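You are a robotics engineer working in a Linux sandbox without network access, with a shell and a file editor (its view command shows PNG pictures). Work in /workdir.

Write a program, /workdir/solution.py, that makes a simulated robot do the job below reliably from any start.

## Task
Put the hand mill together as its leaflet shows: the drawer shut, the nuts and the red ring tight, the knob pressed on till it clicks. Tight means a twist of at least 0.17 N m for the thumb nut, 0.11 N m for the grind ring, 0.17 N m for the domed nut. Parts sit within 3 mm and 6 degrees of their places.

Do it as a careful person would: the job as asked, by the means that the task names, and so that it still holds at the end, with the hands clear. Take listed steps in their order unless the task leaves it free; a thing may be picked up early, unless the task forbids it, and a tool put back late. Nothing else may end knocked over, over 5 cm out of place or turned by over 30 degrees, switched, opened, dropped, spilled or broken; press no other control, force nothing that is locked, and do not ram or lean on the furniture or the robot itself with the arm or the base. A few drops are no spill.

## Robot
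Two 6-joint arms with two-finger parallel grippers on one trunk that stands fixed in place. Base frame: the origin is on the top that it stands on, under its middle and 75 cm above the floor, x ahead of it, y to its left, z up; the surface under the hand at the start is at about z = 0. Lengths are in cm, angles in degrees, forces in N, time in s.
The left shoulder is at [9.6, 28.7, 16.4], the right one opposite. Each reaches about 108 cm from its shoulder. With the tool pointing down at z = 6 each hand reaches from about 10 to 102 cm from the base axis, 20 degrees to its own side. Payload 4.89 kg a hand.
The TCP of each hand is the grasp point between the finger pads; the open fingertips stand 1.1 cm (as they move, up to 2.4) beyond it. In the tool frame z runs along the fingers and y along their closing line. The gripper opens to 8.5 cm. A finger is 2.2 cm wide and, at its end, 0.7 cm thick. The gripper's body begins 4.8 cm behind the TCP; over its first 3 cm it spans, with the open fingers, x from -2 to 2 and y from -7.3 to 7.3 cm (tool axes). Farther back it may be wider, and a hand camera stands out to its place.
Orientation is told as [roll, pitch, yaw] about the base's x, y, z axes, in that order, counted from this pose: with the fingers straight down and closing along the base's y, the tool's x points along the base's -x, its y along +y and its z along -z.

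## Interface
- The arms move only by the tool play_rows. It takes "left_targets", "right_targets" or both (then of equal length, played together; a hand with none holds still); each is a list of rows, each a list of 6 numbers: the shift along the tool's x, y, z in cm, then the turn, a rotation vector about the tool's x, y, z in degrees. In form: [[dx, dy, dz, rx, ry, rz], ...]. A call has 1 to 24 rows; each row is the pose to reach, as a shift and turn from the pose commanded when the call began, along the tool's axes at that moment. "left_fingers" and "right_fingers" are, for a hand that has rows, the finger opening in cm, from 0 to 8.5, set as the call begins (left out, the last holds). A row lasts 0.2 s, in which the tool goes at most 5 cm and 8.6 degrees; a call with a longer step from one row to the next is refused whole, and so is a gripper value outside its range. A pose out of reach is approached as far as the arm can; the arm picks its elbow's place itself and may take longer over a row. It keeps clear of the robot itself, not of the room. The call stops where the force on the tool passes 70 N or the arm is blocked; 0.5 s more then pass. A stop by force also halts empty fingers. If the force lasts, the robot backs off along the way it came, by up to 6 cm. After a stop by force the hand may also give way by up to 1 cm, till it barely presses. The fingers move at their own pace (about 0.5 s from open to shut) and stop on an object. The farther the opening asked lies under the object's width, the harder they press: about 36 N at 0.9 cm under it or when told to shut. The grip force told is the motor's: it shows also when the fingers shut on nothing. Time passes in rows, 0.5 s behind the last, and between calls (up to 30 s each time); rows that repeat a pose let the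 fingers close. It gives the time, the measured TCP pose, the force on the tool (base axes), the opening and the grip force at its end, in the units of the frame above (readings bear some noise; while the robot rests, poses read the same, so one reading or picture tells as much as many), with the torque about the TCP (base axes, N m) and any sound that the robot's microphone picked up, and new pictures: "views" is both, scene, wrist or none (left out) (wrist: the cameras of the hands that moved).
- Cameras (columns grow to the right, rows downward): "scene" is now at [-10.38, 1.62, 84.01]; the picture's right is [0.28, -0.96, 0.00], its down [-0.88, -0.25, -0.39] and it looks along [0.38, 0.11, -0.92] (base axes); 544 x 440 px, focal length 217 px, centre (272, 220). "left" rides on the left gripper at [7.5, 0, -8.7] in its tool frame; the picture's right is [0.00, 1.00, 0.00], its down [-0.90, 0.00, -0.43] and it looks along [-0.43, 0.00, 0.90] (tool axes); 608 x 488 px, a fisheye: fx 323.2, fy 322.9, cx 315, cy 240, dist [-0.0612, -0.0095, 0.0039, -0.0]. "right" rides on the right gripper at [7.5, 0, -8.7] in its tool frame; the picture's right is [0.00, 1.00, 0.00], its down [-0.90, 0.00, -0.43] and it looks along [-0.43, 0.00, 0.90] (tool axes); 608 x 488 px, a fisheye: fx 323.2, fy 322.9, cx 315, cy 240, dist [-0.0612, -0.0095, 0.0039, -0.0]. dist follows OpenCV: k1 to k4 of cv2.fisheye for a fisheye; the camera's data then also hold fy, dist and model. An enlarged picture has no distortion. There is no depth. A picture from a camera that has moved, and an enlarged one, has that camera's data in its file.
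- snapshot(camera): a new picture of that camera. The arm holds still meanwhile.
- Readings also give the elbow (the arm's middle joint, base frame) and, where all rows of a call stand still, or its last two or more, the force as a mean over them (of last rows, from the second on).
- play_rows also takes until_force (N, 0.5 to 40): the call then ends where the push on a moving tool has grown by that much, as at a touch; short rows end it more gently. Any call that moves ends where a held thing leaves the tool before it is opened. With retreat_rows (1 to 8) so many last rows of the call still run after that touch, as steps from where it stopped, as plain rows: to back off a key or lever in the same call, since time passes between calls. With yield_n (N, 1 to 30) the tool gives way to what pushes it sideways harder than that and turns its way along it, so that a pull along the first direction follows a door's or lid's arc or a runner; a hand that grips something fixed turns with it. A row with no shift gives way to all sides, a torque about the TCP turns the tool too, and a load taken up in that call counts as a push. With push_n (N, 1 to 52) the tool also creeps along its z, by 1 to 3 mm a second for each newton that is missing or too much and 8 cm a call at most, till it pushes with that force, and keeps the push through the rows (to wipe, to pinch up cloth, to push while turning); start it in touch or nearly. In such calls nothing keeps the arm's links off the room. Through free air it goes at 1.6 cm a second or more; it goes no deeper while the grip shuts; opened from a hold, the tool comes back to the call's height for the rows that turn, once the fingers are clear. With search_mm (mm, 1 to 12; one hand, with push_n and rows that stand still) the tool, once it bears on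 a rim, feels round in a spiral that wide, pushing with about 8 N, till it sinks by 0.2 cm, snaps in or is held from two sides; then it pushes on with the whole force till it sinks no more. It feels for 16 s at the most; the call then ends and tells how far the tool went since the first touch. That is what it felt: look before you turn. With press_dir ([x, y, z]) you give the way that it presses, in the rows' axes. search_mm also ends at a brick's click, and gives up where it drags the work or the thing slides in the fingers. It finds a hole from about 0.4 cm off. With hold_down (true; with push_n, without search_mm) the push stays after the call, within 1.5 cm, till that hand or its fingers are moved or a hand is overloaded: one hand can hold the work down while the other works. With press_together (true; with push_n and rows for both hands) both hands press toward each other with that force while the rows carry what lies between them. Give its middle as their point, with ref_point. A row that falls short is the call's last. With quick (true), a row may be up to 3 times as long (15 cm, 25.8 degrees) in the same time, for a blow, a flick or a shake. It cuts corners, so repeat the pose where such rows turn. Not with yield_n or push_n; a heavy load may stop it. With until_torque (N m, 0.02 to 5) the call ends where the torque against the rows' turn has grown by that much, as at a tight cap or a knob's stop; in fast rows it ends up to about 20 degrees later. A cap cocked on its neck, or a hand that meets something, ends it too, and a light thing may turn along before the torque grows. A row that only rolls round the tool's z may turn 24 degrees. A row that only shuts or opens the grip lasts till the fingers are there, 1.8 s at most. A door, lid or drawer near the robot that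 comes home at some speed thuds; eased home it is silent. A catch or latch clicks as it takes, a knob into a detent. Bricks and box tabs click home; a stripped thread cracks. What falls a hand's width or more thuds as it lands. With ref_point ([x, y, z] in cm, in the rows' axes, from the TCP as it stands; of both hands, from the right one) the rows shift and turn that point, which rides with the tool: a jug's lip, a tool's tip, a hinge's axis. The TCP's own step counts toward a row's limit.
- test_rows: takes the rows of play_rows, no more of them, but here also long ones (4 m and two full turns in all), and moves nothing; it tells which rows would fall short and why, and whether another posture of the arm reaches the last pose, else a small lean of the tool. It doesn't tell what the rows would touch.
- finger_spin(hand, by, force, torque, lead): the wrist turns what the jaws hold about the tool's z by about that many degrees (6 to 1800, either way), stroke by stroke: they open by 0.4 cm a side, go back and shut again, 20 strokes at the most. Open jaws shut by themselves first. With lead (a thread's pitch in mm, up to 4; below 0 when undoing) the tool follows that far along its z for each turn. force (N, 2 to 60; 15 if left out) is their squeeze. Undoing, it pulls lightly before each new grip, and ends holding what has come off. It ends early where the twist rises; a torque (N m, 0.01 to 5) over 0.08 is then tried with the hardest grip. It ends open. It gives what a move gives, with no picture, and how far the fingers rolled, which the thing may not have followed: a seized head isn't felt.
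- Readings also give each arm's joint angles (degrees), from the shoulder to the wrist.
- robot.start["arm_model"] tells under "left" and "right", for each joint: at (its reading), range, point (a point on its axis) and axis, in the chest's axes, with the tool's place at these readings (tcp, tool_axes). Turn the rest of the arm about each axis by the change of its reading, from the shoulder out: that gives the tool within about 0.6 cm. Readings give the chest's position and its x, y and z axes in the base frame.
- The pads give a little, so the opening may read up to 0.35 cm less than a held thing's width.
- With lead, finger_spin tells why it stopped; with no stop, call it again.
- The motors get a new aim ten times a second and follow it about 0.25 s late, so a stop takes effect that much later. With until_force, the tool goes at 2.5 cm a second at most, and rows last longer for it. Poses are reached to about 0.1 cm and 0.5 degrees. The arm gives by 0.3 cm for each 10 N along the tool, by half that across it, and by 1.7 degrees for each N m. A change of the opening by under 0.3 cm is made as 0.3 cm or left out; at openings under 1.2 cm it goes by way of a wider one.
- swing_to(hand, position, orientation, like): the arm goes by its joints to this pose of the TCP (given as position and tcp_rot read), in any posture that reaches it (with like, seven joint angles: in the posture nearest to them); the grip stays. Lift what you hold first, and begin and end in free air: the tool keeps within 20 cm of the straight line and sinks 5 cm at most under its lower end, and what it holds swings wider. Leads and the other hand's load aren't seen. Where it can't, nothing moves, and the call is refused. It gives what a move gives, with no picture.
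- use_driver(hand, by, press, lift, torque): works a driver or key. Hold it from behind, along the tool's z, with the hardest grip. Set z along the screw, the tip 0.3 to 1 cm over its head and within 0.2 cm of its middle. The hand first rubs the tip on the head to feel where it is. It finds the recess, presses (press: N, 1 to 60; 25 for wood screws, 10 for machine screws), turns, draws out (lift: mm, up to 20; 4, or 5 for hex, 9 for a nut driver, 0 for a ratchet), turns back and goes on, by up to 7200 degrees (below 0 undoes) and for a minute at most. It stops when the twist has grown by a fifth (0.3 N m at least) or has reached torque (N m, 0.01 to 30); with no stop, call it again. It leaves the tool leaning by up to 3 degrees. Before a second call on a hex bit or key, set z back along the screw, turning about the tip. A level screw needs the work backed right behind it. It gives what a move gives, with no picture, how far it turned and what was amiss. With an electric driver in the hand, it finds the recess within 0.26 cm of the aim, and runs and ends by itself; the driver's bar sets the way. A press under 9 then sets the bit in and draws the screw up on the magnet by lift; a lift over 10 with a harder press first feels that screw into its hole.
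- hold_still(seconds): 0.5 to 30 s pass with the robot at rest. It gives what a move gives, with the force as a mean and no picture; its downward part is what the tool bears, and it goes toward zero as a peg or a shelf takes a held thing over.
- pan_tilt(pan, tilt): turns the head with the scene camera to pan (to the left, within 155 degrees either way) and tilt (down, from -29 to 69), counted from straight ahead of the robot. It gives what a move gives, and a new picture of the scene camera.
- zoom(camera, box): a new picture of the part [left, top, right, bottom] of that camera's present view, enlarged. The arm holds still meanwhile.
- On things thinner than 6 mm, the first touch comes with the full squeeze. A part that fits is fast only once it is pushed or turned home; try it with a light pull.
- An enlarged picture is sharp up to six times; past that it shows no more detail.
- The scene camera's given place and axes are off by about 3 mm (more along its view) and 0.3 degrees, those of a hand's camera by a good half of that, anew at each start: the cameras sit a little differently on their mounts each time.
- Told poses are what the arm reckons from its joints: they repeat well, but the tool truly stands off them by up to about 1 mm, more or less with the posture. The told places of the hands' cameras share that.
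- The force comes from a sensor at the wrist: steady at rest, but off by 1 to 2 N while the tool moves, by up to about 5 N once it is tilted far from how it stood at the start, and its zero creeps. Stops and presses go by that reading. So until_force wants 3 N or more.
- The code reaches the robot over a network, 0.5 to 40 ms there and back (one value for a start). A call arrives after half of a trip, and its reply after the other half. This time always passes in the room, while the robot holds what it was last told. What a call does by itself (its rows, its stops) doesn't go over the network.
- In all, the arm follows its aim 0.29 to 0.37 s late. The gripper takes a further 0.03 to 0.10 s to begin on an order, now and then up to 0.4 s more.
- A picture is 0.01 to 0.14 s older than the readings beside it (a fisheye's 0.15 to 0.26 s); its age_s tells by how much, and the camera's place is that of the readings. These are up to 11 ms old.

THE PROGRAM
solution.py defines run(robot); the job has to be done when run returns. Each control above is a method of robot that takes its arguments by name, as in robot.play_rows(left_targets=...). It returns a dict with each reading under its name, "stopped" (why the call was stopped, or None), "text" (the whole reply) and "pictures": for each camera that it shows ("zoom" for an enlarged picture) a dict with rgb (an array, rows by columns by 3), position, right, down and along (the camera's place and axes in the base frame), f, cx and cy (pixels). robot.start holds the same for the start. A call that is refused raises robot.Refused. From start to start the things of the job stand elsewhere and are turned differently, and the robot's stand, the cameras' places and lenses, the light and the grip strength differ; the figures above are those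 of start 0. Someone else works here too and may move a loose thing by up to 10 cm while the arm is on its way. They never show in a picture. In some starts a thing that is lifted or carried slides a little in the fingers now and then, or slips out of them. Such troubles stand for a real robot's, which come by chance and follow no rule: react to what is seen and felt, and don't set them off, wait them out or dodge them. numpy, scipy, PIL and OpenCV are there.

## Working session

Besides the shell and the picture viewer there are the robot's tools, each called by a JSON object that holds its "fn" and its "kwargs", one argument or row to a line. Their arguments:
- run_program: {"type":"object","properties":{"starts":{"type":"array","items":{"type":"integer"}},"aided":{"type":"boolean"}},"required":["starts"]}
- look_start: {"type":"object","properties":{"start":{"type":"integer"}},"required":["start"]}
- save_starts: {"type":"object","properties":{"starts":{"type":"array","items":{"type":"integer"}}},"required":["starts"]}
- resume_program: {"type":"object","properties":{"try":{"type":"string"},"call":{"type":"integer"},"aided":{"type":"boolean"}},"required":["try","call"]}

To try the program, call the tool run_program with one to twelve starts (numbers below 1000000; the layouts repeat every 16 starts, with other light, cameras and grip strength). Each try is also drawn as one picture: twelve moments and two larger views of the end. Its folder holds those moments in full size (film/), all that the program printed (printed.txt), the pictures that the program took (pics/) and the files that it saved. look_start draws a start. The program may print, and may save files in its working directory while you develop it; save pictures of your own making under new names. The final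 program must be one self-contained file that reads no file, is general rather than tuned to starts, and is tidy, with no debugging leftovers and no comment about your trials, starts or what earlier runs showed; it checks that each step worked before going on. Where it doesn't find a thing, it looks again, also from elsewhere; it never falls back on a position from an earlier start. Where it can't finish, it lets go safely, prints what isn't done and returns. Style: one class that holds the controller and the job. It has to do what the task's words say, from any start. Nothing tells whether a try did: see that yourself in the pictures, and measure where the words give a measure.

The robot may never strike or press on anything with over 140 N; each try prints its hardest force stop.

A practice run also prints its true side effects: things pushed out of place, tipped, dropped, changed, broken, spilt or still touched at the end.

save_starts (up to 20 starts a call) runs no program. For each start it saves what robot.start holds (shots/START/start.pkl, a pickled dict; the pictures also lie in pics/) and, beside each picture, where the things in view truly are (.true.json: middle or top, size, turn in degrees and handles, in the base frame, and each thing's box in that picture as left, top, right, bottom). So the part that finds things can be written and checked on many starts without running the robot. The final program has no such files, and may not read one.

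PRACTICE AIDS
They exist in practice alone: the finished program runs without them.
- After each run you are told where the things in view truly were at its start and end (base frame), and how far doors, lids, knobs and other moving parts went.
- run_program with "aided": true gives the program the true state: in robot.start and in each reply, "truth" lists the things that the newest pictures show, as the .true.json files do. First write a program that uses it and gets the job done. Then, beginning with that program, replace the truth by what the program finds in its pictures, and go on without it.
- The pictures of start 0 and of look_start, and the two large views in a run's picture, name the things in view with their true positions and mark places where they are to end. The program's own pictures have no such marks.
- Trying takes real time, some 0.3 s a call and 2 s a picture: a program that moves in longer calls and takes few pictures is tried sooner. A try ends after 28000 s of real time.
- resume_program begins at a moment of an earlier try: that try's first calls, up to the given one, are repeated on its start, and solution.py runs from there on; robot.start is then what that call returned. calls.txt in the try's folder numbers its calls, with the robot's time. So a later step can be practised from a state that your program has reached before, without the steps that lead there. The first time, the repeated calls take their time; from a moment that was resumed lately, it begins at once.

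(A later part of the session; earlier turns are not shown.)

```bash
cd /workdir; cat src/40_grip.py src/50_mount.py dev/tail.py dev/common.py dev/mock.py dev/off.py dev/build.sh
```

```text
    # ---------------------------------------------------------------- taking hold
    def station(self, hand, poses, width, opening, obstacles, limit):
        """The best of these tool poses to come straight down to, and its cost if that is under the limit."""
        joints = joints_for(hand, poses)
        costs = np.nan_to_num(strain(joints) + np.abs(joints[:, 5] - self.joints(hand)[5]) / 900, nan=np.inf)
        order = [k for k in np.argsort(costs) if costs[k] < limit]
        shut = frame((0, 0, fingertip(width) - fingertip(opening)))
        best, other = None, self.parked(OTHER[hand])[1]
        for k, room in zip(order, self.room(hand, joints_for(hand, poses[order] @ shut), opening, obstacles, None, other)):
            if room > 0.11 and costs[k] < limit:
                above = [shifted(poses[k], up * Z) for up in (0.6, 1.3, 2.2, 3.5, 5, 6.5, 8, 10, 12.5)]
                room = self.room(hand, joints_for(hand, above), opening, obstacles, None, other).min()
                cost = costs[k] + 4 * max(0.45 - room, 0)
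                if room > 0.11 and cost < limit:
                    best, limit = poses[k], cost
        return best, limit

    def plan(self, thing, goals, steepest=180, hands=HANDS):
        """A grip that serves both to take the thing and to set it down at one of the goals, or None."""
        starts, options = thing.pose @ likenesses(thing.kind), []
        for grip in grips_of(thing.kind):
            if abs(grip.lean) <= steepest:
                ends = [(poses @ grip.pose) for poses in (starts, goals)]
                ends = [poses[(poses[:, 2, 2] < -0.45)] for poses in ends]
                ends = [poses[(placed(poses, gripper_balls(round(grip.width, 1))[::3]) @ [0, 0, 1, -1]).min(1) > 0.1]
                        for poses in ends]
                if all(len(poses) for poses in ends):
                    options.append((grip.cost + sum(angle(poses[:, :3, 2], -Z).min() for poses in ends) / 70, grip, ends))
        here, there = self.obstacles(), self.obstacles([thing.name])
        best, lowest = None, np.inf
        for cost, grip, ends in sorted(options, key=lambda option: option[0]):
            for hand, play in itertools.product(hands, (1.5, 0.7)):
                base = cost + (play < 1) * 0.7 + max(thing.pose[1, 3] * MIRROR[hand][1], 0) / 80
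                if base < lowest:
                    opening = min(grip.width + play, 8.5)
                    put, put_cost = self.station(hand, ends[1], grip.width, min(grip.width + 0.7, 8.5), there, lowest - base)
                    if put is not None:
                        take, take_cost = self.station(hand, ends[0], grip.width, opening, here, lowest - base - put_cost)
                        if take is not None:
                            lowest = base + put_cost + take_cost
                            best = Record(hand=hand, grip=grip, take=take, put=put, opening=opening)
            if cost > lowest - 0.4:
                break
        return best

    def take(self, thing, plan):
        """Picks the thing up after a last look at it."""
        hand, grip = plan.hand, plan.grip
        self.park(OTHER[hand])
        self.travel(hand, shifted(plan.take, 6.5 * Z), plan.opening)
        view = self.picture(hand, carry(thing.pose, thing.form.corners))
        give = (0.3, 0.3, 0.02, 0.1, 0.1, 0 if thing.kind in BANDS else 2)
        pose, share = self.fit(thing.form, thing.pose, [view], give, (0.3, 0.15, 0.08, 0.06), self.screens(thing.name))
        self.trace("last look", thing, [view], pose, share)
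        if share < 0.3:
            raise RuntimeError(f"the {thing.name} is not where it was")
        goal, thing.pose = pose @ inverse(thing.pose) @ plan.take, pose
        self.glide(hand, shifted(goal, (min(thing.form.size, 2.0) + 1.0) * Z), 2.0)
        if self.glide(hand, goal, 0.4, until_force=9):
            raise RuntimeError(f"the fingers met something at the {thing.name}")
        self.set_fingers(hand, 0)
        if abs(self.opening(hand) - grip.width + 0.1) > 0.35:
            raise RuntimeError(f"the fingers missed the {thing.name}")
        thing.grip, thing.pinch = inverse(grip.pose), grip.point
        thing.grip[:3, 3] += (carry(inverse(self.tool(hand)) @ goal, carry(thing.grip, grip.point))
                              - carry(thing.grip, grip.point)) * [1, 0, 1]
        self.load[hand], thing.fitted = thing, False
        self.nudge(hand, 1.5 * Z, 0.5)
        self.nudge(hand, 5 * Z, 1.5)

    def check_hold(self, hand):
        """Looks how the thing sits in the fingers."""
        thing = self.load[hand]
        view = self.picture(hand, carry(self.tool(hand) @ thing.grip, thing.form.corners))
        give = (0.2, 0.02, 0.05, 0.1, 0.3 if thing.form.size < 2 else 2, 0 if thing.kind in BANDS else 0.5)
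        pose, share = self.fit(thing.form, view.tool @ thing.grip, [view], give, (0.3, 0.2, 0.1, 0.06, 0.05),
                               axes=view.tool[:3, :3], about=thing.pinch)
        self.trace("in hand", thing, [view], pose, share, view.tool @ thing.grip, view.tool)
        thing.grip = inverse(view.tool) @ pose

    def let_go(self, hand, play=0.7):
        thing = self.load[hand]
        self.set_fingers(hand, self.opening(hand) + play)
        thing.pose, thing.grip, self.load[hand] = self.tool(hand) @ thing.grip, None, None

    # ---------------------------------------------------------------- bringing parts to the mill
    def find_mill(self, hand, near, key):
        """Looks at the mill from about this tool pose, so that the key point shows, and corrects the mill's pose."""
        case, load = self.things["case"], self.load[hand]
        marks = np.vstack([key + 0.7 * heading(np.arange(0, 360, 45)),
                           carry(case.pose, [(x, y, DECK) for x in (-6.4, 0, 6.4) for y in (-6.4, 0, 6.4)]),
                           carry(case.pose, [(x, 0, POST_TIP) for x in (-POST, POST)])])
        obstacles, other, best, lowest = self.obstacles(), self.body(OTHER[hand]), None, np.inf
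        for up, back in itertools.product((0, 3, 6, 10), (0, 3, 6, 9, -3, -6, -9)):
            pose = shifted(near, up * Z - back * unit(near[:3, 0] * [1, 1, 0]))
            view = Record(**{**vars(self.lens[hand]), "pose": pose @ HAND_CAMERA})
            view.balls = placed(pose, gripper_balls(round(self.opening(hand), 1))[:-8])
            seen = self.in_sight(view, marks, [(load.form, pose @ load.grip, 0.3)] if load else [])
            cost = 3 * (1 - seen[:8].mean()) + 2 * (1 - seen[8:].mean()) + (up + abs(back)) / 25
            if cost < lowest and self.room(hand, joints_for(hand, [pose]), self.opening(hand), obstacles,
                                           self.carried(hand), other)[0] > 0.8:
                best, lowest = pose, cost
        if best is None:
            raise RuntimeError(f"the {hand} hand has no place to see the mill from")
        self.travel(hand, best)
        view = self.picture(hand, marks)
        pose, share = self.fit(case.form, case.pose, [view], (0.5, 0.5, 0.03, 0.03, 0.03, 2),
                               (0.6, 0.35, 0.2, 0.12, 0.08, 0.06), self.screens("case"))
        self.trace("mill", case, [view], pose, share)
        if share < 0.25:
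            raise RuntimeError("the mill is not where it was")
        self.move_case(pose)
        spindle = self.things["spindle"]
        if spindle.fitted:
            pose, share = self.fit(spindle.form, spindle.pose, [view], (0.03, 0.03, 0.02, 1.5, 1.5, 0),
                                   (0.6, 0.4, 0.25, 0.15, 0.08, 0.06), self.screens("spindle"), about=0.5 * Z)
            self.trace("tip", spindle, [view], pose, share)
            spindle.pose = pose
        return view

    def lower(self, hand, goal, step=0.15):
        """Takes the held part toward the goal till it meets something. Returns how far it stays above it."""
        thing = self.load[hand]
        self.glide(hand, goal @ inverse(thing.grip), step, until_force=4)
        return (self.tool(hand) @ thing.grip)[2, 3] - goal[2, 3]

    def feel(self, hand, push=8, width=3):
        """Lets the held part feel round for its hole."""
        self.play(hand, [self.aim[hand]] * 2, push_n=push, search_mm=width,
                  press_dir=[float(v) for v in -self.aim[hand][2, :3]])


    def roll(self, hand, degrees, step, fingers=None, wait=0, **options):
        """Turns the tool about its own axis, clockwise from above, after the fingers have had so many rows."""
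        start, count = self.aim[hand], int(abs(degrees) / step) + 1
        turns = [start @ frame(turn=degrees * (k + 1) / count * Z) for k in range(count)]
        return self.play(hand, [start] * wait + turns, fingers, **options)

    def twist(self, hand):
        return self.now[hand + "_ft_torque"][2]

    def screw(self, hand, thing, seat, middle, span, wanted):
        """Runs a part that rests on its thread down to its seat, stroke by stroke, and tightens it.
        Returns the turns that it made and the greatest twist felt."""
        width, turned_by, height = BANDS[thing.kind][1], 0, thing.pose[2, 3]
        self.glide(hand, hand_pose(carry(flat(thing.pose, height), (0.5 + fingertip(width)) * Z), middle + span / 2), 1.0)
        zero, sunk = self.twist(hand), 0
        while turned_by < (height - seat + 0.35) * 3600:
            start, last = self.aim[hand], turned_by + span > (height - seat - 0.1) * 3600
            stopped = self.roll(hand, span, 9 if last else 23, 0, 3, until_torque=0.08)
            done = turn_of(inverse(start) @ self.aim[hand])[2]
            turned_by += done
            self.brief(hand, f"stroke {turned_by:.0f}")
            if stopped:
                break
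            self.roll(hand, -done, 23, width + 0.8, 2)
            if min(turned_by / 3600, height - seat) - sunk > 0.1:
                self.nudge(hand, -0.1 * Z)
                sunk += 0.1
        self.roll(hand, -done, 23, width + 0.8, 3)
        zero = self.twist(hand)
        self.set_fingers(hand, 0)
        felt = []
        while len(felt) < span / 4 and max(felt, default=0) < wanted:
            self.roll(hand, 4, 5)
            felt.append(self.twist(hand) - zero)
        self.say("felt", np.array(felt), zero)
        self.set_fingers(hand, width + 0.8)
        return turned_by / 360, max(felt)


# ======================= development only
import sys, os, pickle, json, time, traceback
sys.path.insert(0, "/workdir/dev")
np.set_printoptions(suppress=True, linewidth=200, precision=2)
KIND = {"mill case": "case", "grounds drawer": "drawer", "mill spindle": "spindle", "cone burr": "cone", "ring burr": "burr", "bean hopper": "hopper", "bearing bridge": "bridge", "mill spring": "spring", "mill crank": "crank", "thumb nut": "nut", "grind ring": "ring", "domed nut": "dome", "crank knob": "knob", "spring collar": "collar", "mill parts board": "board"}
def truth_pose(t):
    k = KIND[t["name"]]; yaw = t["yaw"]
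    p = frame(turn=yaw * Z); p[:3, 3] = np.array(t["centre"]) - p[:3, :3] @ SHAPES[k].middle
    p[2, 3] = t["foot_top_z"][0]
    return p
def show(pose):
    return f"[{pose[0,3]:.2f} {pose[1,3]:.2f} {pose[2,3]:.2f} y{yaw_of(pose):.1f} t{angle(pose[:3,2],Z):.1f}]"
class Dev(MillBuilder):
    count = 0; shots = 0; t0 = time.time()
    def call(self, control, **a):
        r = MillBuilder.call(self, control, **a); self.count += 1
        if "truth" in r: self.truth = r["truth"]
        if r["stopped"] and "as was asked" not in r["stopped"]: print("  STOP", self.count, control, r["stopped"][:200])
        for l in r["text"].splitlines():
            if l.startswith("heard") or "out of reach" in l or "short" in l: print("  NOTE", self.count, l[:200])
        return r
    def say(self, *a): print(f"#{self.count} {self.now['time_s']:.0f}s/{time.time()-self.t0:.0f}", *a, flush=True)
    def brief(self, h, tag=""):
        r = self.now
        extra = [l for l in r["text"].split("\n") if not l.startswith(("left_", "right_", "chest", "head", "time_s")) and "joints allow" not in l]
        self.say(tag, r[h + "_position"], r[h + "_tcp_rot"], "F", r[h + "_ft_force"], "T", r[h + "_ft_torque"], "o", r[h + "_opening"], r[h + "_grasp_force"], *extra)
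    def draw(self, view, items, tag):
        im = (255 * np.clip(view.rgb / 255 * 1.2, 0, 1) ** .8).astype(np.uint8)
        for form, pose, screens in items:
            P, _ = self.outline(form, pose, view, screens)
            for u, v in project(view, P) - .5: cv2.circle(im, (int(u * 16), int(v * 16)), 18, (0, 255, 0), -1, cv2.LINE_AA, 4)
        self.shots += 1; os.makedirs("dbg", exist_ok=True)
        cv2.imwrite(f"dbg/{self.shots:03d}_{self.count}_{tag.replace(' ', '_')}.jpg", im[:, :, ::-1])
    def trace(self, tag, thing, views, pose, share, before=None, axes=np.eye(4), form=None):
        before = thing.pose if before is None else before
        self.say(tag, thing.name, show(pose), f"share {share:.2f} moved", (pose[:3, 3] - before[:3, 3]) @ axes[:3, :3], turn_of(pose @ inverse(before)) @ axes[:3, :3])
        for v in views: self.draw(v, [(form or thing.form, pose, self.screens(thing.name))], tag + " " + thing.name)
        if KEEP:
            for v in views: v.layers = {}
            pickle.dump(dict(tag=tag, name=thing.name, kind=thing.kind, views=views, pose=pose, before=before, things={n: (t.kind, t.pose) for n, t in self.things.items() if t.grip is None}), open(f"dbg/{self.shots:03d}.pkl", "wb"))
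    def tell(self, *names, camera="scene"):
        self.call("snapshot", camera=camera)
        for t in self.truth:
            if KIND.get(t["name"]) in names: print("     truth", KIND[t["name"]], t["centre"], t["yaw"], t["tilt"], t["foot_top_z"])
    def seed(self, start):
        T = json.load(open(f"/workdir/runs/00{3 if start % 16 < 8 else 4}_start{start % 16}/truth.json")); walls = []
        for t in T:
            k = KIND.get(t["name"])
            if k:
                n = k if k != "nut" else "nut2" if "nut1" in self.things and np.linalg.norm(self.things["nut1"].pose[:2, 3] - t["centre"][:2]) > 1 else "nut1"
                self.things[n] = new_thing(n, k, truth_pose(t))
            if "leaflet" in t["name"]:
                x, y, _ = t["centre"]
                walls += [(x - 9.65 + 13.4 * s, y + v, 26.5 * s) for s in np.linspace(0, 1, 30) for v in np.arange(-21, 21.1, 1)]
                if "mill" in t["name"]: walls += [(x + 10, v, z) for v in range(-60, 80, 3) for z in range(0, 90, 3)]
        if not any(t["name"] == "hand mill leaflet" for t in T): walls += [(54.55 + 13.4 * s, v, 26.5 * s) for s in np.linspace(0, 1, 30) for v in np.arange(-70, 42, 1)] + [(74, v, z) for v in range(-60, 80, 3) for z in range(0, 90, 3)]
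        if "board" not in self.things: self.things["board"] = new_thing("board", "board", frame((34.8, -11.5, 0), -90 * Z))
        self.walls = np.array(walls + [(x, -54, z) for x in range(-20, 80, 3) for z in range(0, 90, 3)] + [(x, y, 12.5) for x in range(20, 50) for y in min(t.pose[1, 3] for t in self.things.values()) - np.arange(6.5, 20)])
    def save(self, tag):
        state = {k: v for k, v in self.__dict__.items() if k not in ("robot", "now", "truth")}
        pickle.dump(state, open(f"state_{tag}.pkl", "wb")); self.say("SAVED", tag)
    def restore(self, path):
        self.__dict__.update(pickle.load(open("/workdir/runs/" + path, "rb")))
        for t in self.things.values(): t.form = SHAPES[t.kind]
        for h in HANDS: self.aim[h] = between(self.tool(h), self.aim[h], 1.0) if gap(self.tool(h), self.aim[h])[0] < .15 else self.tool(h)
def revive(robot, path):
    if "pictures" not in robot.start or len(robot.start["pictures"]) < 3: robot.start["pictures"] = {}
    if "left_position" not in robot.start: robot.start.update(robot.hold_still(seconds=0.5)); robot.start["pictures"] = {}
    b = Dev(robot); b.restore(path); return b
KEEP = True
def inspect(b, name, hand=None):
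    t = b.things[name]; hand = hand or ("left" if t.pose[1, 3] > 5 or t.pose[0, 3] < 25 else "right"); b.park(OTHER[hand])
    views = b.look_closely(hand, carry(t.pose, t.form.corners), [name])
    pose, share = b.fit(t.form, t.pose, views, (.5, .5, .1, .3, .3, 0 if t.kind in BANDS else 3), (.4, .25, .15, .08, .06), b.screens(name))
    b.trace("inspect", t, views, pose, share); t.pose = flat(pose, t.pose[2, 3])
def fetch(b, name, seat, entry, steepest=180, tipz=None, hands=HANDS):
    """returns hand and the part's pose (in case axes) for its seat"""
    t = b.things[name]; inspect(b, name); C = b.things["case"].pose
    plan = b.plan(t, C @ seat @ likenesses(t.kind), steepest, hands); h = plan.hand
    b.say("plan", name, h, "lean", plan.grip.lean, "cost", plan.grip.cost, show(plan.take), show(plan.put))
    seat = inverse(C) @ plan.put @ inverse(plan.grip.pose)
    b.take(t, plan); b.check_hold(h); b.brief(h, "held")
    b.find_mill(h, shifted(plan.put, (entry - seat[2, 3] + 2) * Z), carry(C, (*seat[:2, 3], entry))); b.check_hold(h)
    return h, b.things["case"].pose @ seat
def down_on(b, h, goal, entry, on_spindle, below=.4):
    t = b.load[h]; top = shifted(goal, (entry + .4 - goal[2, 3]) * Z)
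    if on_spindle: top[:2, 3] = carry(b.things["spindle"].pose, 12.8 * Z)[:2]
    b.travel(h, shifted(top, 1 * Z) @ inverse(t.grip)); b.glide(h, top @ inverse(t.grip), .5)
    left = b.lower(h, shifted(goal, -below * Z), .2) - below; b.call("hold_still", seconds=.5); b.brief(h, f"lowered {t.name} {left:.2f} z={(b.tool(h) @ t.grip)[2, 3]:.2f}")
    return left
def release(b, h, up=13):
    t = b.load[h]; b.let_go(h); t.fitted = True; b.nudge(h, up * Z, 1.5); b.set_fingers(h, 8.5); b.tell(t.kind, "case", "spindle", camera=h)
"""kinematic stand-in for the robot, for planning tests"""
import pickle, numpy as np
from scipy.spatial.transform import Rotation
class Mock:
    class Refused(Exception): pass
    def __init__(s, ns, start=0):
        s.ns = ns; s.start = pickle.load(open(f"/workdir/shots/{start % 16}/start.pkl", "rb")); s.now = dict(s.start); s.now.pop("pictures")
        s.pose = {h: ns["frame"](s.now[h + "_position"], Rotation.from_euler("xyz", s.now[h + "_tcp_rot"], degrees=True).as_matrix() * [-1, 1, -1]) for h in ("left", "right")}
        s.width = {h: 0 for h in s.pose}; s.log = []
    def put(s, h, P):
        s.pose[h] = P; j = s.ns["joints_for"](h, [P])[0]
        s.now[h + "_position"] = P[:3, 3].round(2); s.now[h + "_tcp_rot"] = Rotation.from_matrix(P[:3, :3] * [-1, 1, -1]).as_euler("xyz", degrees=True).round(2)
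        if np.isfinite(j).all(): s.now[h + "_joint angles"] = np.insert(j, 2, 0)
        else: print("   MOCK: out of joint range", h, P[:3, 3])
    def reply(s, **k): return {**s.now, "stopped": None, "text": "", **k}
    def play_rows(s, **a):
        for h in s.pose:
            rows = a.get(h + "_targets")
            if rows:
                assert 1 <= len(rows) <= 24
                P0 = prev = s.pose[h]
                for r in rows:
                    P = P0 @ s.ns["frame"](r[:3], r[3:]); d, t = s.ns["gap"](prev, P)
                    assert d <= 5 and (t <= 8.6 or t <= 24 and d < 1e-4), (d, t)
                    prev = P; s.log.append((h, P, s.now[h + "_opening"]))
                s.put(h, P); s.now["time_s"] += .5 + .2 * len(rows)
                if a.get(h + "_fingers") is not None: s.now[h + "_opening"] = max(a[h + "_fingers"], s.width[h])
        return s.reply()
    def hold_still(s, seconds): s.now["time_s"] += seconds + .5; return s.reply()
    def shot(s, camera):
        p = dict(s.start["pictures"][camera])
        if camera != "scene":
            P = s.pose[camera] @ s.ns["HAND_CAMERA"]; p.update(right=P[:3, 0], down=P[:3, 1], along=P[:3, 2], position=P[:3, 3])
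        return p
    def snapshot(s, camera): return s.reply(pictures={camera: s.shot(camera)})
    def zoom(s, camera, box): return s.reply(pictures={"zoom": s.shot(camera)})
    def pan_tilt(s, pan, tilt): return s.snapshot("scene")
"""offline access to the program's code"""
import glob,sys; sys.path.insert(0,'/workdir/dev')
exec("".join(open(f).read() for f in sorted(glob.glob('/workdir/src/[0-8]*.py')))+open('/workdir/dev/tail.py').read())
from sheet import sheet
def blank(cls=None):
    b=object.__new__(cls or Dev); b.things={}; b.load=dict.fromkeys(HANDS); b.walls=np.zeros((0,3)); b.mount={c:np.eye(4) for c in (*HANDS,'scene')}; b.now={'time_s':0}; return b
b=blank()
def drawn(view,items,gain=1.25,r=18):
    im=(255*np.clip(view.rgb/255*gain,0,1)**.8).astype(np.uint8)
    for form,pose in items:
        for u,v in project(view,b.outline(form,pose,view)[0])-.5: cv2.circle(im,(int(u*16),int(v*16)),r,(0,255,0),-1,cv2.LINE_AA,4)
    return im
#!/bin/bash
# dev/build.sh exp.py : development build with the given run script
cd /workdir; cat src/[0-8]*.py dev/tail.py $1 > solution.py; python -c "import ast;ast.parse(open('solution.py').read())"
```

{"fn": "run_program", "kwargs": {
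  "starts": [16,17,18,19,20,21,22,23],
  "aided": true
}}

```text
start 16: the program ran to its end; ended at 60 s after 30 calls; force stops 0; side effects: none; picture: runs/027_start16/film.png
truly, at the start (base frame, cm): mill case middle [32.0, 9.6, 6.9], turned -90.0 degrees; grounds drawer middle [14.9, 19.7, 1.9], turned 104.0 degrees; mill spindle middle [40.3, -19.5, 6.8], turned -90.0 degrees; cone burr middle [47.2, 18.5, 0.9], turned -140.0 degrees; ring burr middle [37.9, 22.3, 0.9], turned 6.0 degrees; bean hopper middle [17.6, 33.6, 2.1], turned 178.0 degrees; bearing bridge middle [30.9, 36.1, 0.9], turned 14.0 degrees; mill spring middle [33.9, -5.8, 2.0], turned 103.0 degrees; spring collar middle [12.6, -14.9, 0.4], turned -154.0 degrees; mill crank middle [46.4, -14.7, 1.1], turned 82.0 degrees; thumb nut middle [43.5, 3.4, 0.7], turned 156.0 degrees; thumb nut middle [22.7, 0.6, 0.7], turned 12.0 degrees; grind ring middle [21.1, -12.1, 0.7], turned -67.0 degrees; domed nut middle [51.6, -1.8, 0.9], turned 15.0 degrees; crank knob middle [28.8, -26.1, 1.5], turned 108.0 degrees; dispenser tap leaflet middle [64.2, -50.0, 13.3], turned -90.0 degrees
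truly, at the end (base frame, cm): mill case middle [32.0, 9.6, 6.9], turned -90.0 degrees; grounds drawer middle [14.9, 19.7, 1.9], turned 104.0 degrees; mill spindle middle [40.3, -19.5, 6.8], turned -90.0 degrees; cone burr middle [47.2, 18.5, 0.9], turned -140.0 degrees; ring burr middle [37.9, 22.3, 0.9], turned 6.0 degrees; bean hopper middle [17.6, 33.6, 2.1], turned 178.0 degrees; bearing bridge middle [30.9, 36.1, 0.9], turned 14.0 degrees; mill spring middle [33.9, -5.8, 2.0], turned 103.0 degrees; spring collar middle [12.6, -14.9, 0.4], turned -154.0 degrees; mill crank middle [46.4, -14.7, 1.1], turned 82.0 degrees; thumb nut middle [43.5, 3.4, 0.7], turned 156.0 degrees; thumb nut middle [22.7, 0.6, 0.7], turned 12.0 degrees; grind ring middle [21.1, -12.1, 0.7], turned -67.0 degrees; domed nut middle [51.6, -1.8, 0.9], turned 15.0 degrees; crank knob middle [28.8, -26.1, 1.5], turned 108.0 degrees; mill parts board middle [34.8, -11.5, 1.1], turned -90.0 degrees
truly, parts that move: pizza box lid flap turns from 90 (shut) to 0 (open) degrees: 0 at the start, 0 to 0 on the way, 0 at the end


























































































































































































































































































































































































































































































































































































































































































































































































































































































































































































































































































































































































































































































































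































































































































































































































































































































































































































































































































































































































































































































































































































































































































































































































































































































































































































































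 layout 0

start 17: the program ran to its end; ended at 66 s after 30 calls; force stops 0; side effects: none; picture: runs/027_start17/film.png
truly, at the start (base frame, cm): mill case middle [32.4, 13.8, 6.9], turned -85.0 degrees; grounds drawer middle [21.6, 30.5, 1.9], turned 150.0 degrees; mill spindle middle [38.4, -15.1, 6.8], turned -89.0 degrees; cone burr middle [51.1, 17.5, 0.9], turned -118.0 degrees; ring burr middle [43.6, 27.3, 0.9], turned -126.0 degrees; bean hopper middle [27.8, 48.3, 2.1], turned 74.0 degrees; bearing bridge middle [50.7, 47.8, 0.9], turned 161.0 degrees; mill spring middle [32.8, -26.7, 0.6], turned -32.0 degrees; spring collar middle [37.1, -28.7, 0.4], turned -89.0 degrees; mill crank middle [48.9, -18.7, 1.1], turned -111.0 degrees; thumb nut middle [40.9, -1.6, 2.1], turned -121.0 degrees; thumb nut middle [27.7, -7.8, 2.1], turned 16.0 degrees; grind ring middle [22.1, -12.6, 0.7], turned -175.0 degrees; domed nut middle [49.6, 6.5, 0.9], turned 43.0 degrees; crank knob middle [41.9, -24.1, 1.5], turned -176.0 degrees; hand mill leaflet middle [64.2, 18.0, 13.3], turned -90.0 degrees
truly, at the end (base frame, cm): mill case middle [32.4, 13.8, 6.9], turned -85.0 degrees; grounds drawer middle [21.6, 30.5, 1.9], turned 150.0 degrees; mill spindle middle [38.4, -15.1, 6.8], turned -89.0 degrees; cone burr middle [51.1, 17.5, 0.9], turned -118.0 degrees; ring burr middle [43.6, 27.3, 0.9], turned -126.0 degrees; bean hopper middle [27.8, 48.3, 2.1], turned 74.0 degrees; bearing bridge middle [50.7, 47.8, 0.9], turned 161.0 degrees; mill spring middle [32.8, -26.7, 0.6], turned -32.0 degrees; spring collar middle [37.1, -28.7, 0.4], turned -89.0 degrees; mill crank middle [48.9, -18.7, 1.1], turned -111.0 degrees; thumb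 nut middle [40.9, -1.6, 2.1], turned -121.0 degrees; thumb nut middle [27.7, -7.8, 2.1], turned 16.0 degrees; grind ring middle [22.1, -12.6, 0.7], turned -175.0 degrees; domed nut middle [49.6, 6.5, 0.9], turned 43.0 degrees; crank knob middle [41.9, -24.1, 1.5], turned -176.0 degrees; mill parts board middle [32.8, -7.1, 1.1], turned -89.0 degrees
truly, parts that move: pizza box lid flap turns from 90 (shut) to 0 (open) degrees: 0 at the start, 0 to 0 on the way, 0 at the end


























































































































































































































































































































































































































































































































































































































































































































































































































































































































































































































































































































































































































































































































































































































































































































































































































































































































































































































































































































































































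































































































































































































































































































































































































































































































































































































 layout 1

start 18: the program ran to its end; ended at 72 s after 32 calls; force stops 0; side effects: none; picture: runs/027_start18/film.png
truly, at the start (base frame, cm): mill case middle [26.7, 14.5, 6.9], turned 97.0 degrees; grounds drawer middle [42.7, 14.1, 1.9], turned 103.0 degrees; mill spindle middle [42.8, -14.8, 6.8], turned -93.0 degrees; cone burr middle [40.3, 31.6, 0.9], turned 156.0 degrees; ring burr middle [39.5, 42.2, 0.9], turned -154.0 degrees; bean hopper middle [22.4, 48.8, 2.1], turned 51.0 degrees; bearing bridge middle [32.0, 33.2, 0.9], turned -89.0 degrees; mill spring middle [21.6, -2.0, 0.6], turned 30.0 degrees; spring collar middle [23.9, -23.0, 0.4], turned -23.0 degrees; mill crank middle [38.1, -24.8, 1.1], turned 45.0 degrees; thumb nut middle [50.9, -3.1, 0.7], turned -159.0 degrees; thumb nut middle [45.4, -21.0, 0.7], turned 7.0 degrees; grind ring middle [21.1, 26.7, 0.7], turned -76.0 degrees; domed nut middle [19.1, 2.4, 0.9], turned 80.0 degrees; crank knob middle [36.8, -3.2, 2.9], turned 59.0 degrees; mill parts board middle [37.6, -6.6, 1.1], turned -93.0 degrees
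truly, at the end (base frame, cm): mill case middle [26.7, 14.5, 6.9], turned 97.0 degrees; grounds drawer middle [42.7, 14.1, 1.9], turned 103.0 degrees; mill spindle middle [42.8, -14.8, 6.8], turned -93.0 degrees; cone burr middle [40.3, 31.6, 0.9], turned 156.0 degrees; ring burr middle [39.5, 42.2, 0.9], turned -154.0 degrees; bean hopper middle [22.4, 48.8, 2.1], turned 51.0 degrees; bearing bridge middle [32.0, 33.2, 0.9], turned -89.0 degrees; mill spring middle [21.6, -2.0, 0.6], turned 30.0 degrees; spring collar middle [23.9, -23.0, 0.4], turned -23.0 degrees; mill crank middle [38.1, -24.8, 1.1], turned 45.0 degrees; thumb nut middle [50.9, -3.1, 0.7], turned -159.0 degrees; thumb nut middle [45.4, -21.0, 0.7], turned 7.0 degrees; grind ring middle [21.1, 26.7, 0.7], turned -76.0 degrees; domed nut middle [19.1, 2.4, 0.9], turned 80.0 degrees; crank knob middle [36.8, -3.2, 2.9], turned 59.0 degrees; mill parts board middle [37.6, -6.6, 1.1], turned -93.0 degrees
truly, parts that move: pizza box lid flap turns from 90 (shut) to 0 (open) degrees: 0 at the start, 0 to 0 on the way, 0 at the end




























































































































































































































































































































































































































































































































































































































































































































































































































































































































































































































































































































































































































































































































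





























































































































































































































































































































































































































































































































































































































































































































































































































































































































































































































































































































































































































































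 layout 2

start 19: the program ran to its end; ended at 65 s after 30 calls; force stops 0; side effects: none; picture: runs/027_start19/film.png
truly, at the start (base frame, cm): mill case middle [39.4, 17.4, 6.9], turned 149.0 degrees; grounds drawer middle [18.6, 25.0, 1.9], turned 123.0 degrees; mill spindle middle [37.3, -23.8, 6.8], turned -92.0 degrees; cone burr middle [20.7, 7.8, 0.9], turned 108.0 degrees; ring burr middle [36.9, 42.8, 0.9], turned -115.0 degrees; bean hopper middle [27.6, 43.2, 2.1], turned -159.0 degrees; bearing bridge middle [49.2, 40.4, 0.9], turned 93.0 degrees; mill spring middle [21.5, 15.3, 0.6], turned 159.0 degrees; spring collar middle [21.4, -11.4, 0.4], turned 167.0 degrees; mill crank middle [48.8, -4.8, 1.1], turned 48.0 degrees; thumb nut middle [25.8, -27.6, 0.7], turned -168.0 degrees; thumb nut middle [22.8, -0.9, 0.7], turned 7.0 degrees; grind ring middle [32.2, -10.4, 2.1], turned -176.0 degrees; domed nut middle [39.8, -18.6, 2.3], turned -167.0 degrees; crank knob middle [30.1, 4.6, 1.5], turned -160.0 degrees; hand mill leaflet middle [64.1, 19.9, 13.3], turned -89.0 degrees
truly, at the end (base frame, cm): mill case middle [39.4, 17.4, 6.9], turned 149.0 degrees; grounds drawer middle [18.6, 25.0, 1.9], turned 123.0 degrees; mill spindle middle [37.3, -23.8, 6.8], turned -92.0 degrees; cone burr middle [20.7, 7.8, 0.9], turned 108.0 degrees; ring burr middle [36.9, 42.8, 0.9], turned -115.0 degrees; bean hopper middle [27.6, 43.2, 2.1], turned -159.0 degrees; bearing bridge middle [49.2, 40.4, 0.9], turned 93.0 degrees; mill spring middle [21.5, 15.3, 0.6], turned 159.0 degrees; spring collar middle [21.4, -11.4, 0.4], turned 167.0 degrees; mill crank middle [48.8, -4.8, 1.1], turned 48.0 degrees; thumb nut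 middle [25.8, -27.6, 0.7], turned -168.0 degrees; thumb nut middle [22.8, -0.9, 0.7], turned 7.0 degrees; grind ring middle [32.2, -10.4, 2.1], turned -176.0 degrees; domed nut middle [39.8, -18.6, 2.3], turned -167.0 degrees; crank knob middle [30.1, 4.6, 1.5], turned -160.0 degrees; mill parts board middle [32.1, -15.6, 1.1], turned -92.0 degrees
truly, parts that move: pizza box lid flap turns from 90 (shut) to 0 (open) degrees: 0 at the start, 0 to 0 on the way, 0 at the end



























































































































































































































































































































































































































































































































































































































































































































































































































































































































































































































































































































































































































































































































































































































































































































































































































































































































































































































































































































































































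






























































































































































































































































































































































































































































































































































































 layout 3

start 20: the program ran to its end; ended at 50 s after 28 calls; force stops 0; side effects: none; picture: runs/027_start20/film.png
truly, at the start (base frame, cm): mill case middle [44.3, 16.2, 6.9], turned -72.0 degrees; grounds drawer middle [23.8, 20.6, 1.9], turned 132.0 degrees; mill spindle middle [40.3, -14.5, 6.8], turned -90.0 degrees; cone burr middle [31.4, 5.8, 0.9], turned 167.0 degrees; ring burr middle [41.1, 29.0, 0.9], turned 159.0 degrees; bean hopper middle [30.5, 34.8, 2.1], turned 6.0 degrees; bearing bridge middle [41.2, 48.6, 0.9], turned -99.0 degrees; mill spring middle [50.1, 3.2, 0.6], turned -138.0 degrees; spring collar middle [22.1, -12.5, 0.4], turned 97.0 degrees; mill crank middle [45.9, -21.8, 1.1], turned -145.0 degrees; thumb nut middle [23.8, 5.0, 0.7], turned 103.0 degrees; thumb nut middle [46.3, -9.9, 0.7], turned 38.0 degrees; grind ring middle [19.6, -1.5, 0.7], turned -110.0 degrees; domed nut middle [38.5, 0.6, 2.3], turned -47.0 degrees; crank knob middle [23.2, -0.8, 1.3], turned 160.0 degrees; hand mill leaflet middle [63.8, 17.4, 13.3], turned -91.0 degrees
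truly, at the end (base frame, cm): mill case middle [44.3, 16.2, 6.9], turned -72.0 degrees; grounds drawer middle [23.8, 20.6, 1.9], turned 132.0 degrees; mill spindle middle [40.3, -14.5, 6.8], turned -90.0 degrees; cone burr middle [31.4, 5.8, 0.9], turned 167.0 degrees; ring burr middle [41.1, 29.0, 0.9], turned 159.0 degrees; bean hopper middle [30.5, 34.8, 2.1], turned 6.0 degrees; bearing bridge middle [41.2, 48.6, 0.9], turned -99.0 degrees; mill spring middle [50.1, 3.2, 0.6], turned -138.0 degrees; spring collar middle [22.1, -12.5, 0.4], turned 97.0 degrees; mill crank middle [45.9, -21.8, 1.1], turned -145.0 degrees; thumb nut middle [23.8, 5.0, 0.7], turned 103.0 degrees; thumb nut middle [46.3, -9.9, 0.7], turned 38.0 degrees; grind ring middle [19.6, -1.5, 0.7], turned -110.0 degrees; domed nut middle [38.5, 0.6, 2.3], turned -47.0 degrees; crank knob middle [23.2, -0.8, 1.3], turned 160.0 degrees; mill parts board middle [34.8, -6.5, 1.1], turned -90.0 degrees
truly, parts that move: pizza box lid flap turns from 90 (shut) to 0 (open) degrees: 0 at the start, 0 to 0 on the way, 0 at the end



























































































































































































































































































































































































































































































































































































































































































































































































































































































































































































































































































































































































































































































































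






























































































































































































































































































































































































































































































































































































































































































































































































































































































































































































































































































































































































































































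 layout 4

start 21: the program ran to its end; ended at 69 s after 30 calls; force stops 0; side effects: none; picture: runs/027_start21/film.png
truly, at the start (base frame, cm): mill case middle [35.2, 12.7, 6.9], turned 23.0 degrees; grounds drawer middle [6.9, 21.2, 1.9], turned -166.0 degrees; mill spindle middle [40.3, -19.5, 6.8], turned -90.0 degrees; cone burr middle [32.1, 28.5, 0.9], turned -162.0 degrees; ring burr middle [48.8, 17.1, 0.9], turned 29.0 degrees; bean hopper middle [42.6, 43.1, 2.1], turned 85.0 degrees; bearing bridge middle [41.7, 32.0, 0.9], turned 162.0 degrees; mill spring middle [14.6, 6.5, 0.6], turned -156.0 degrees; spring collar middle [46.7, -2.8, 0.4], turned -52.0 degrees; mill crank middle [36.5, -29.3, 1.1], turned 175.0 degrees; thumb nut middle [21.3, 11.4, 0.7], turned 6.0 degrees; thumb nut middle [37.3, -9.1, 2.1], turned -175.0 degrees; grind ring middle [48.5, 2.5, 0.7], turned 177.0 degrees; domed nut middle [33.4, -24.6, 0.9], turned -23.0 degrees; crank knob middle [47.9, -10.3, 1.5], turned 123.0 degrees; hand mill leaflet middle [64.2, 13.0, 13.3], turned -90.0 degrees
truly, at the end (base frame, cm): mill case middle [35.2, 12.7, 6.9], turned 23.0 degrees; grounds drawer middle [6.9, 21.2, 1.9], turned -166.0 degrees; mill spindle middle [40.3, -19.5, 6.8], turned -90.0 degrees; cone burr middle [32.1, 28.5, 0.9], turned -162.0 degrees; ring burr middle [48.8, 17.1, 0.9], turned 29.0 degrees; bean hopper middle [42.6, 43.1, 2.1], turned 85.0 degrees; bearing bridge middle [41.7, 32.0, 0.9], turned 162.0 degrees; mill spring middle [14.6, 6.5, 0.6], turned -156.0 degrees; spring collar middle [46.7, -2.8, 0.4], turned -52.0 degrees; mill crank middle [36.5, -29.3, 1.1], turned 175.0 degrees; thumb nut middle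 [21.3, 11.4, 0.7], turned 6.0 degrees; thumb nut middle [37.3, -9.1, 2.1], turned -175.0 degrees; grind ring middle [48.5, 2.5, 0.7], turned 177.0 degrees; domed nut middle [33.4, -24.6, 0.9], turned -23.0 degrees; crank knob middle [47.9, -10.3, 1.5], turned 123.0 degrees; mill parts board middle [34.8, -11.5, 1.1], turned -90.0 degrees
truly, parts that move: pizza box lid flap turns from 90 (shut) to 0 (open) degrees: 0 at the start, 0 to 0 on the way, 0 at the end






































































































































































































































































































































































































































































































































































































































































































































































































































































































































































































































































































































































































































































































































































































































































































































































































































































































































































































































































































































































































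



















































































































































































































































































































































































































































































































































































 layout 5

start 22: the program ran to its end; ended at 71 s after 31 calls; force stops 0; side effects: none; picture: runs/027_start22/film.png
truly, at the start (base frame, cm): mill case middle [35.0, 10.2, 6.9], turned -78.0 degrees; grounds drawer middle [26.9, 25.4, 1.9], turned 101.0 degrees; mill spindle middle [41.7, -19.2, 6.8], turned -91.0 degrees; cone burr middle [18.9, -2.9, 0.9], turned 145.0 degrees; ring burr middle [38.9, 25.1, 0.9], turned 79.0 degrees; bean hopper middle [24.1, 40.3, 2.1], turned 92.0 degrees; bearing bridge middle [46.2, 39.7, 0.9], turned -178.0 degrees; mill spring middle [20.3, 14.7, 0.6], turned 95.0 degrees; spring collar middle [51.5, -25.7, 0.4], turned -162.0 degrees; mill crank middle [48.6, 4.0, 1.1], turned -100.0 degrees; thumb nut middle [28.4, -21.5, 2.1], turned 102.0 degrees; thumb nut middle [23.7, -4.2, 0.7], turned -27.0 degrees; grind ring middle [50.7, -6.6, 0.7], turned 57.0 degrees; domed nut middle [41.1, -11.5, 2.3], turned 58.0 degrees; crank knob middle [22.1, -12.2, 1.5], turned 101.0 degrees; hand mill leaflet middle [64.2, 13.0, 13.3], turned -90.0 degrees
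truly, at the end (base frame, cm): mill case middle [35.0, 10.2, 6.9], turned -78.0 degrees; grounds drawer middle [26.9, 25.4, 1.9], turned 101.0 degrees; mill spindle middle [41.7, -19.2, 6.8], turned -91.0 degrees; cone burr middle [18.9, -2.9, 0.9], turned 145.0 degrees; ring burr middle [38.9, 25.1, 0.9], turned 79.0 degrees; bean hopper middle [24.1, 40.3, 2.1], turned 92.0 degrees; bearing bridge middle [46.2, 39.7, 0.9], turned -178.0 degrees; mill spring middle [20.3, 14.7, 0.6], turned 95.0 degrees; spring collar middle [51.5, -25.7, 0.4], turned -162.0 degrees; mill crank middle [48.6, 4.0, 1.1], turned -100.0 degrees; thumb nut middle [28.4, -21.5, 2.1], turned 102.0 degrees; thumb nut middle [23.7, -4.2, 0.7], turned -27.0 degrees; grind ring middle [50.7, -6.6, 0.7], turned 57.0 degrees; domed nut middle [41.1, -11.5, 2.3], turned 58.0 degrees; crank knob middle [22.1, -12.2, 1.5], turned 101.0 degrees; mill parts board middle [36.3, -11.1, 1.1], turned -91.0 degrees
truly, parts that move: pizza box lid flap turns from 90 (shut) to 0 (open) degrees: 0 at the start, 0 to 0 on the way, 0 at the end






















































































































































































































































































































































































































































































































































































































































































































































































































































































































































































































































































































































































































































































































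



































































































































































































































































































































































































































































































































































































































































































































































































































































































































































































































































































































































































































































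 layout 6

start 23: the program ran to its end; ended at 76 s after 32 calls; force stops 0; side effects: none; picture: runs/027_start23/film.png
truly, at the start (base frame, cm): mill case middle [26.9, 24.4, 6.9], turned 122.0 degrees; grounds drawer middle [44.4, 23.6, 1.9], turned -113.0 degrees; mill spindle middle [40.3, -19.5, 6.8], turned -90.0 degrees; cone burr middle [49.9, -15.4, 0.9], turned 40.0 degrees; ring burr middle [48.9, -1.5, 0.9], turned 115.0 degrees; bean hopper middle [33.7, 41.6, 2.1], turned 101.0 degrees; bearing bridge middle [49.3, 44.2, 0.9], turned 113.0 degrees; mill spring middle [12.7, -1.7, 0.6], turned 179.0 degrees; spring collar middle [48.6, -21.9, 0.4], turned -164.0 degrees; mill crank middle [20.0, -6.7, 1.1], turned -16.0 degrees; thumb nut middle [30.9, 0.4, 0.7], turned 103.0 degrees; thumb nut middle [42.9, 14.3, 0.7], turned 12.0 degrees; grind ring middle [33.5, 9.2, 0.7], turned 1.0 degrees; domed nut middle [20.1, 6.7, 0.9], turned -148.0 degrees; crank knob middle [29.4, -25.3, 1.5], turned 73.0 degrees; mill parts board middle [34.8, -11.5, 1.1], turned -90.0 degrees
truly, at the end (base frame, cm): mill case middle [26.9, 24.4, 6.9], turned 122.0 degrees; grounds drawer middle [44.4, 23.6, 1.9], turned -113.0 degrees; mill spindle middle [40.3, -19.5, 6.8], turned -90.0 degrees; cone burr middle [49.9, -15.4, 0.9], turned 40.0 degrees; ring burr middle [48.9, -1.5, 0.9], turned 115.0 degrees; bean hopper middle [33.7, 41.6, 2.1], turned 101.0 degrees; bearing bridge middle [49.3, 44.2, 0.9], turned 113.0 degrees; mill spring middle [12.7, -1.7, 0.6], turned 179.0 degrees; spring collar middle [48.6, -21.9, 0.4], turned -164.0 degrees; mill crank middle [20.0, -6.7, 1.1], turned -16.0 degrees; thumb nut middle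 [30.9, 0.4, 0.7], turned 103.0 degrees; thumb nut middle [42.9, 14.3, 0.7], turned 12.0 degrees; grind ring middle [33.5, 9.2, 0.7], turned 1.0 degrees; domed nut middle [20.1, 6.7, 0.9], turned -148.0 degrees; crank knob middle [29.4, -25.3, 1.5], turned 73.0 degrees; mill parts board middle [34.8, -11.5, 1.1], turned -90.0 degrees
truly, parts that move: pizza box lid flap turns from 90 (shut) to 0 (open) degrees: 0 at the start, 0 to 0 on the way, 0 at the end











































































































































































































































































































































































































































































































































































































































































































































































































































































































































































































































































































































































































































































































































































































































































































































































































































































































































































































































































































































































































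














































































































































































































































































































































































































































































































































































 layout 7
```

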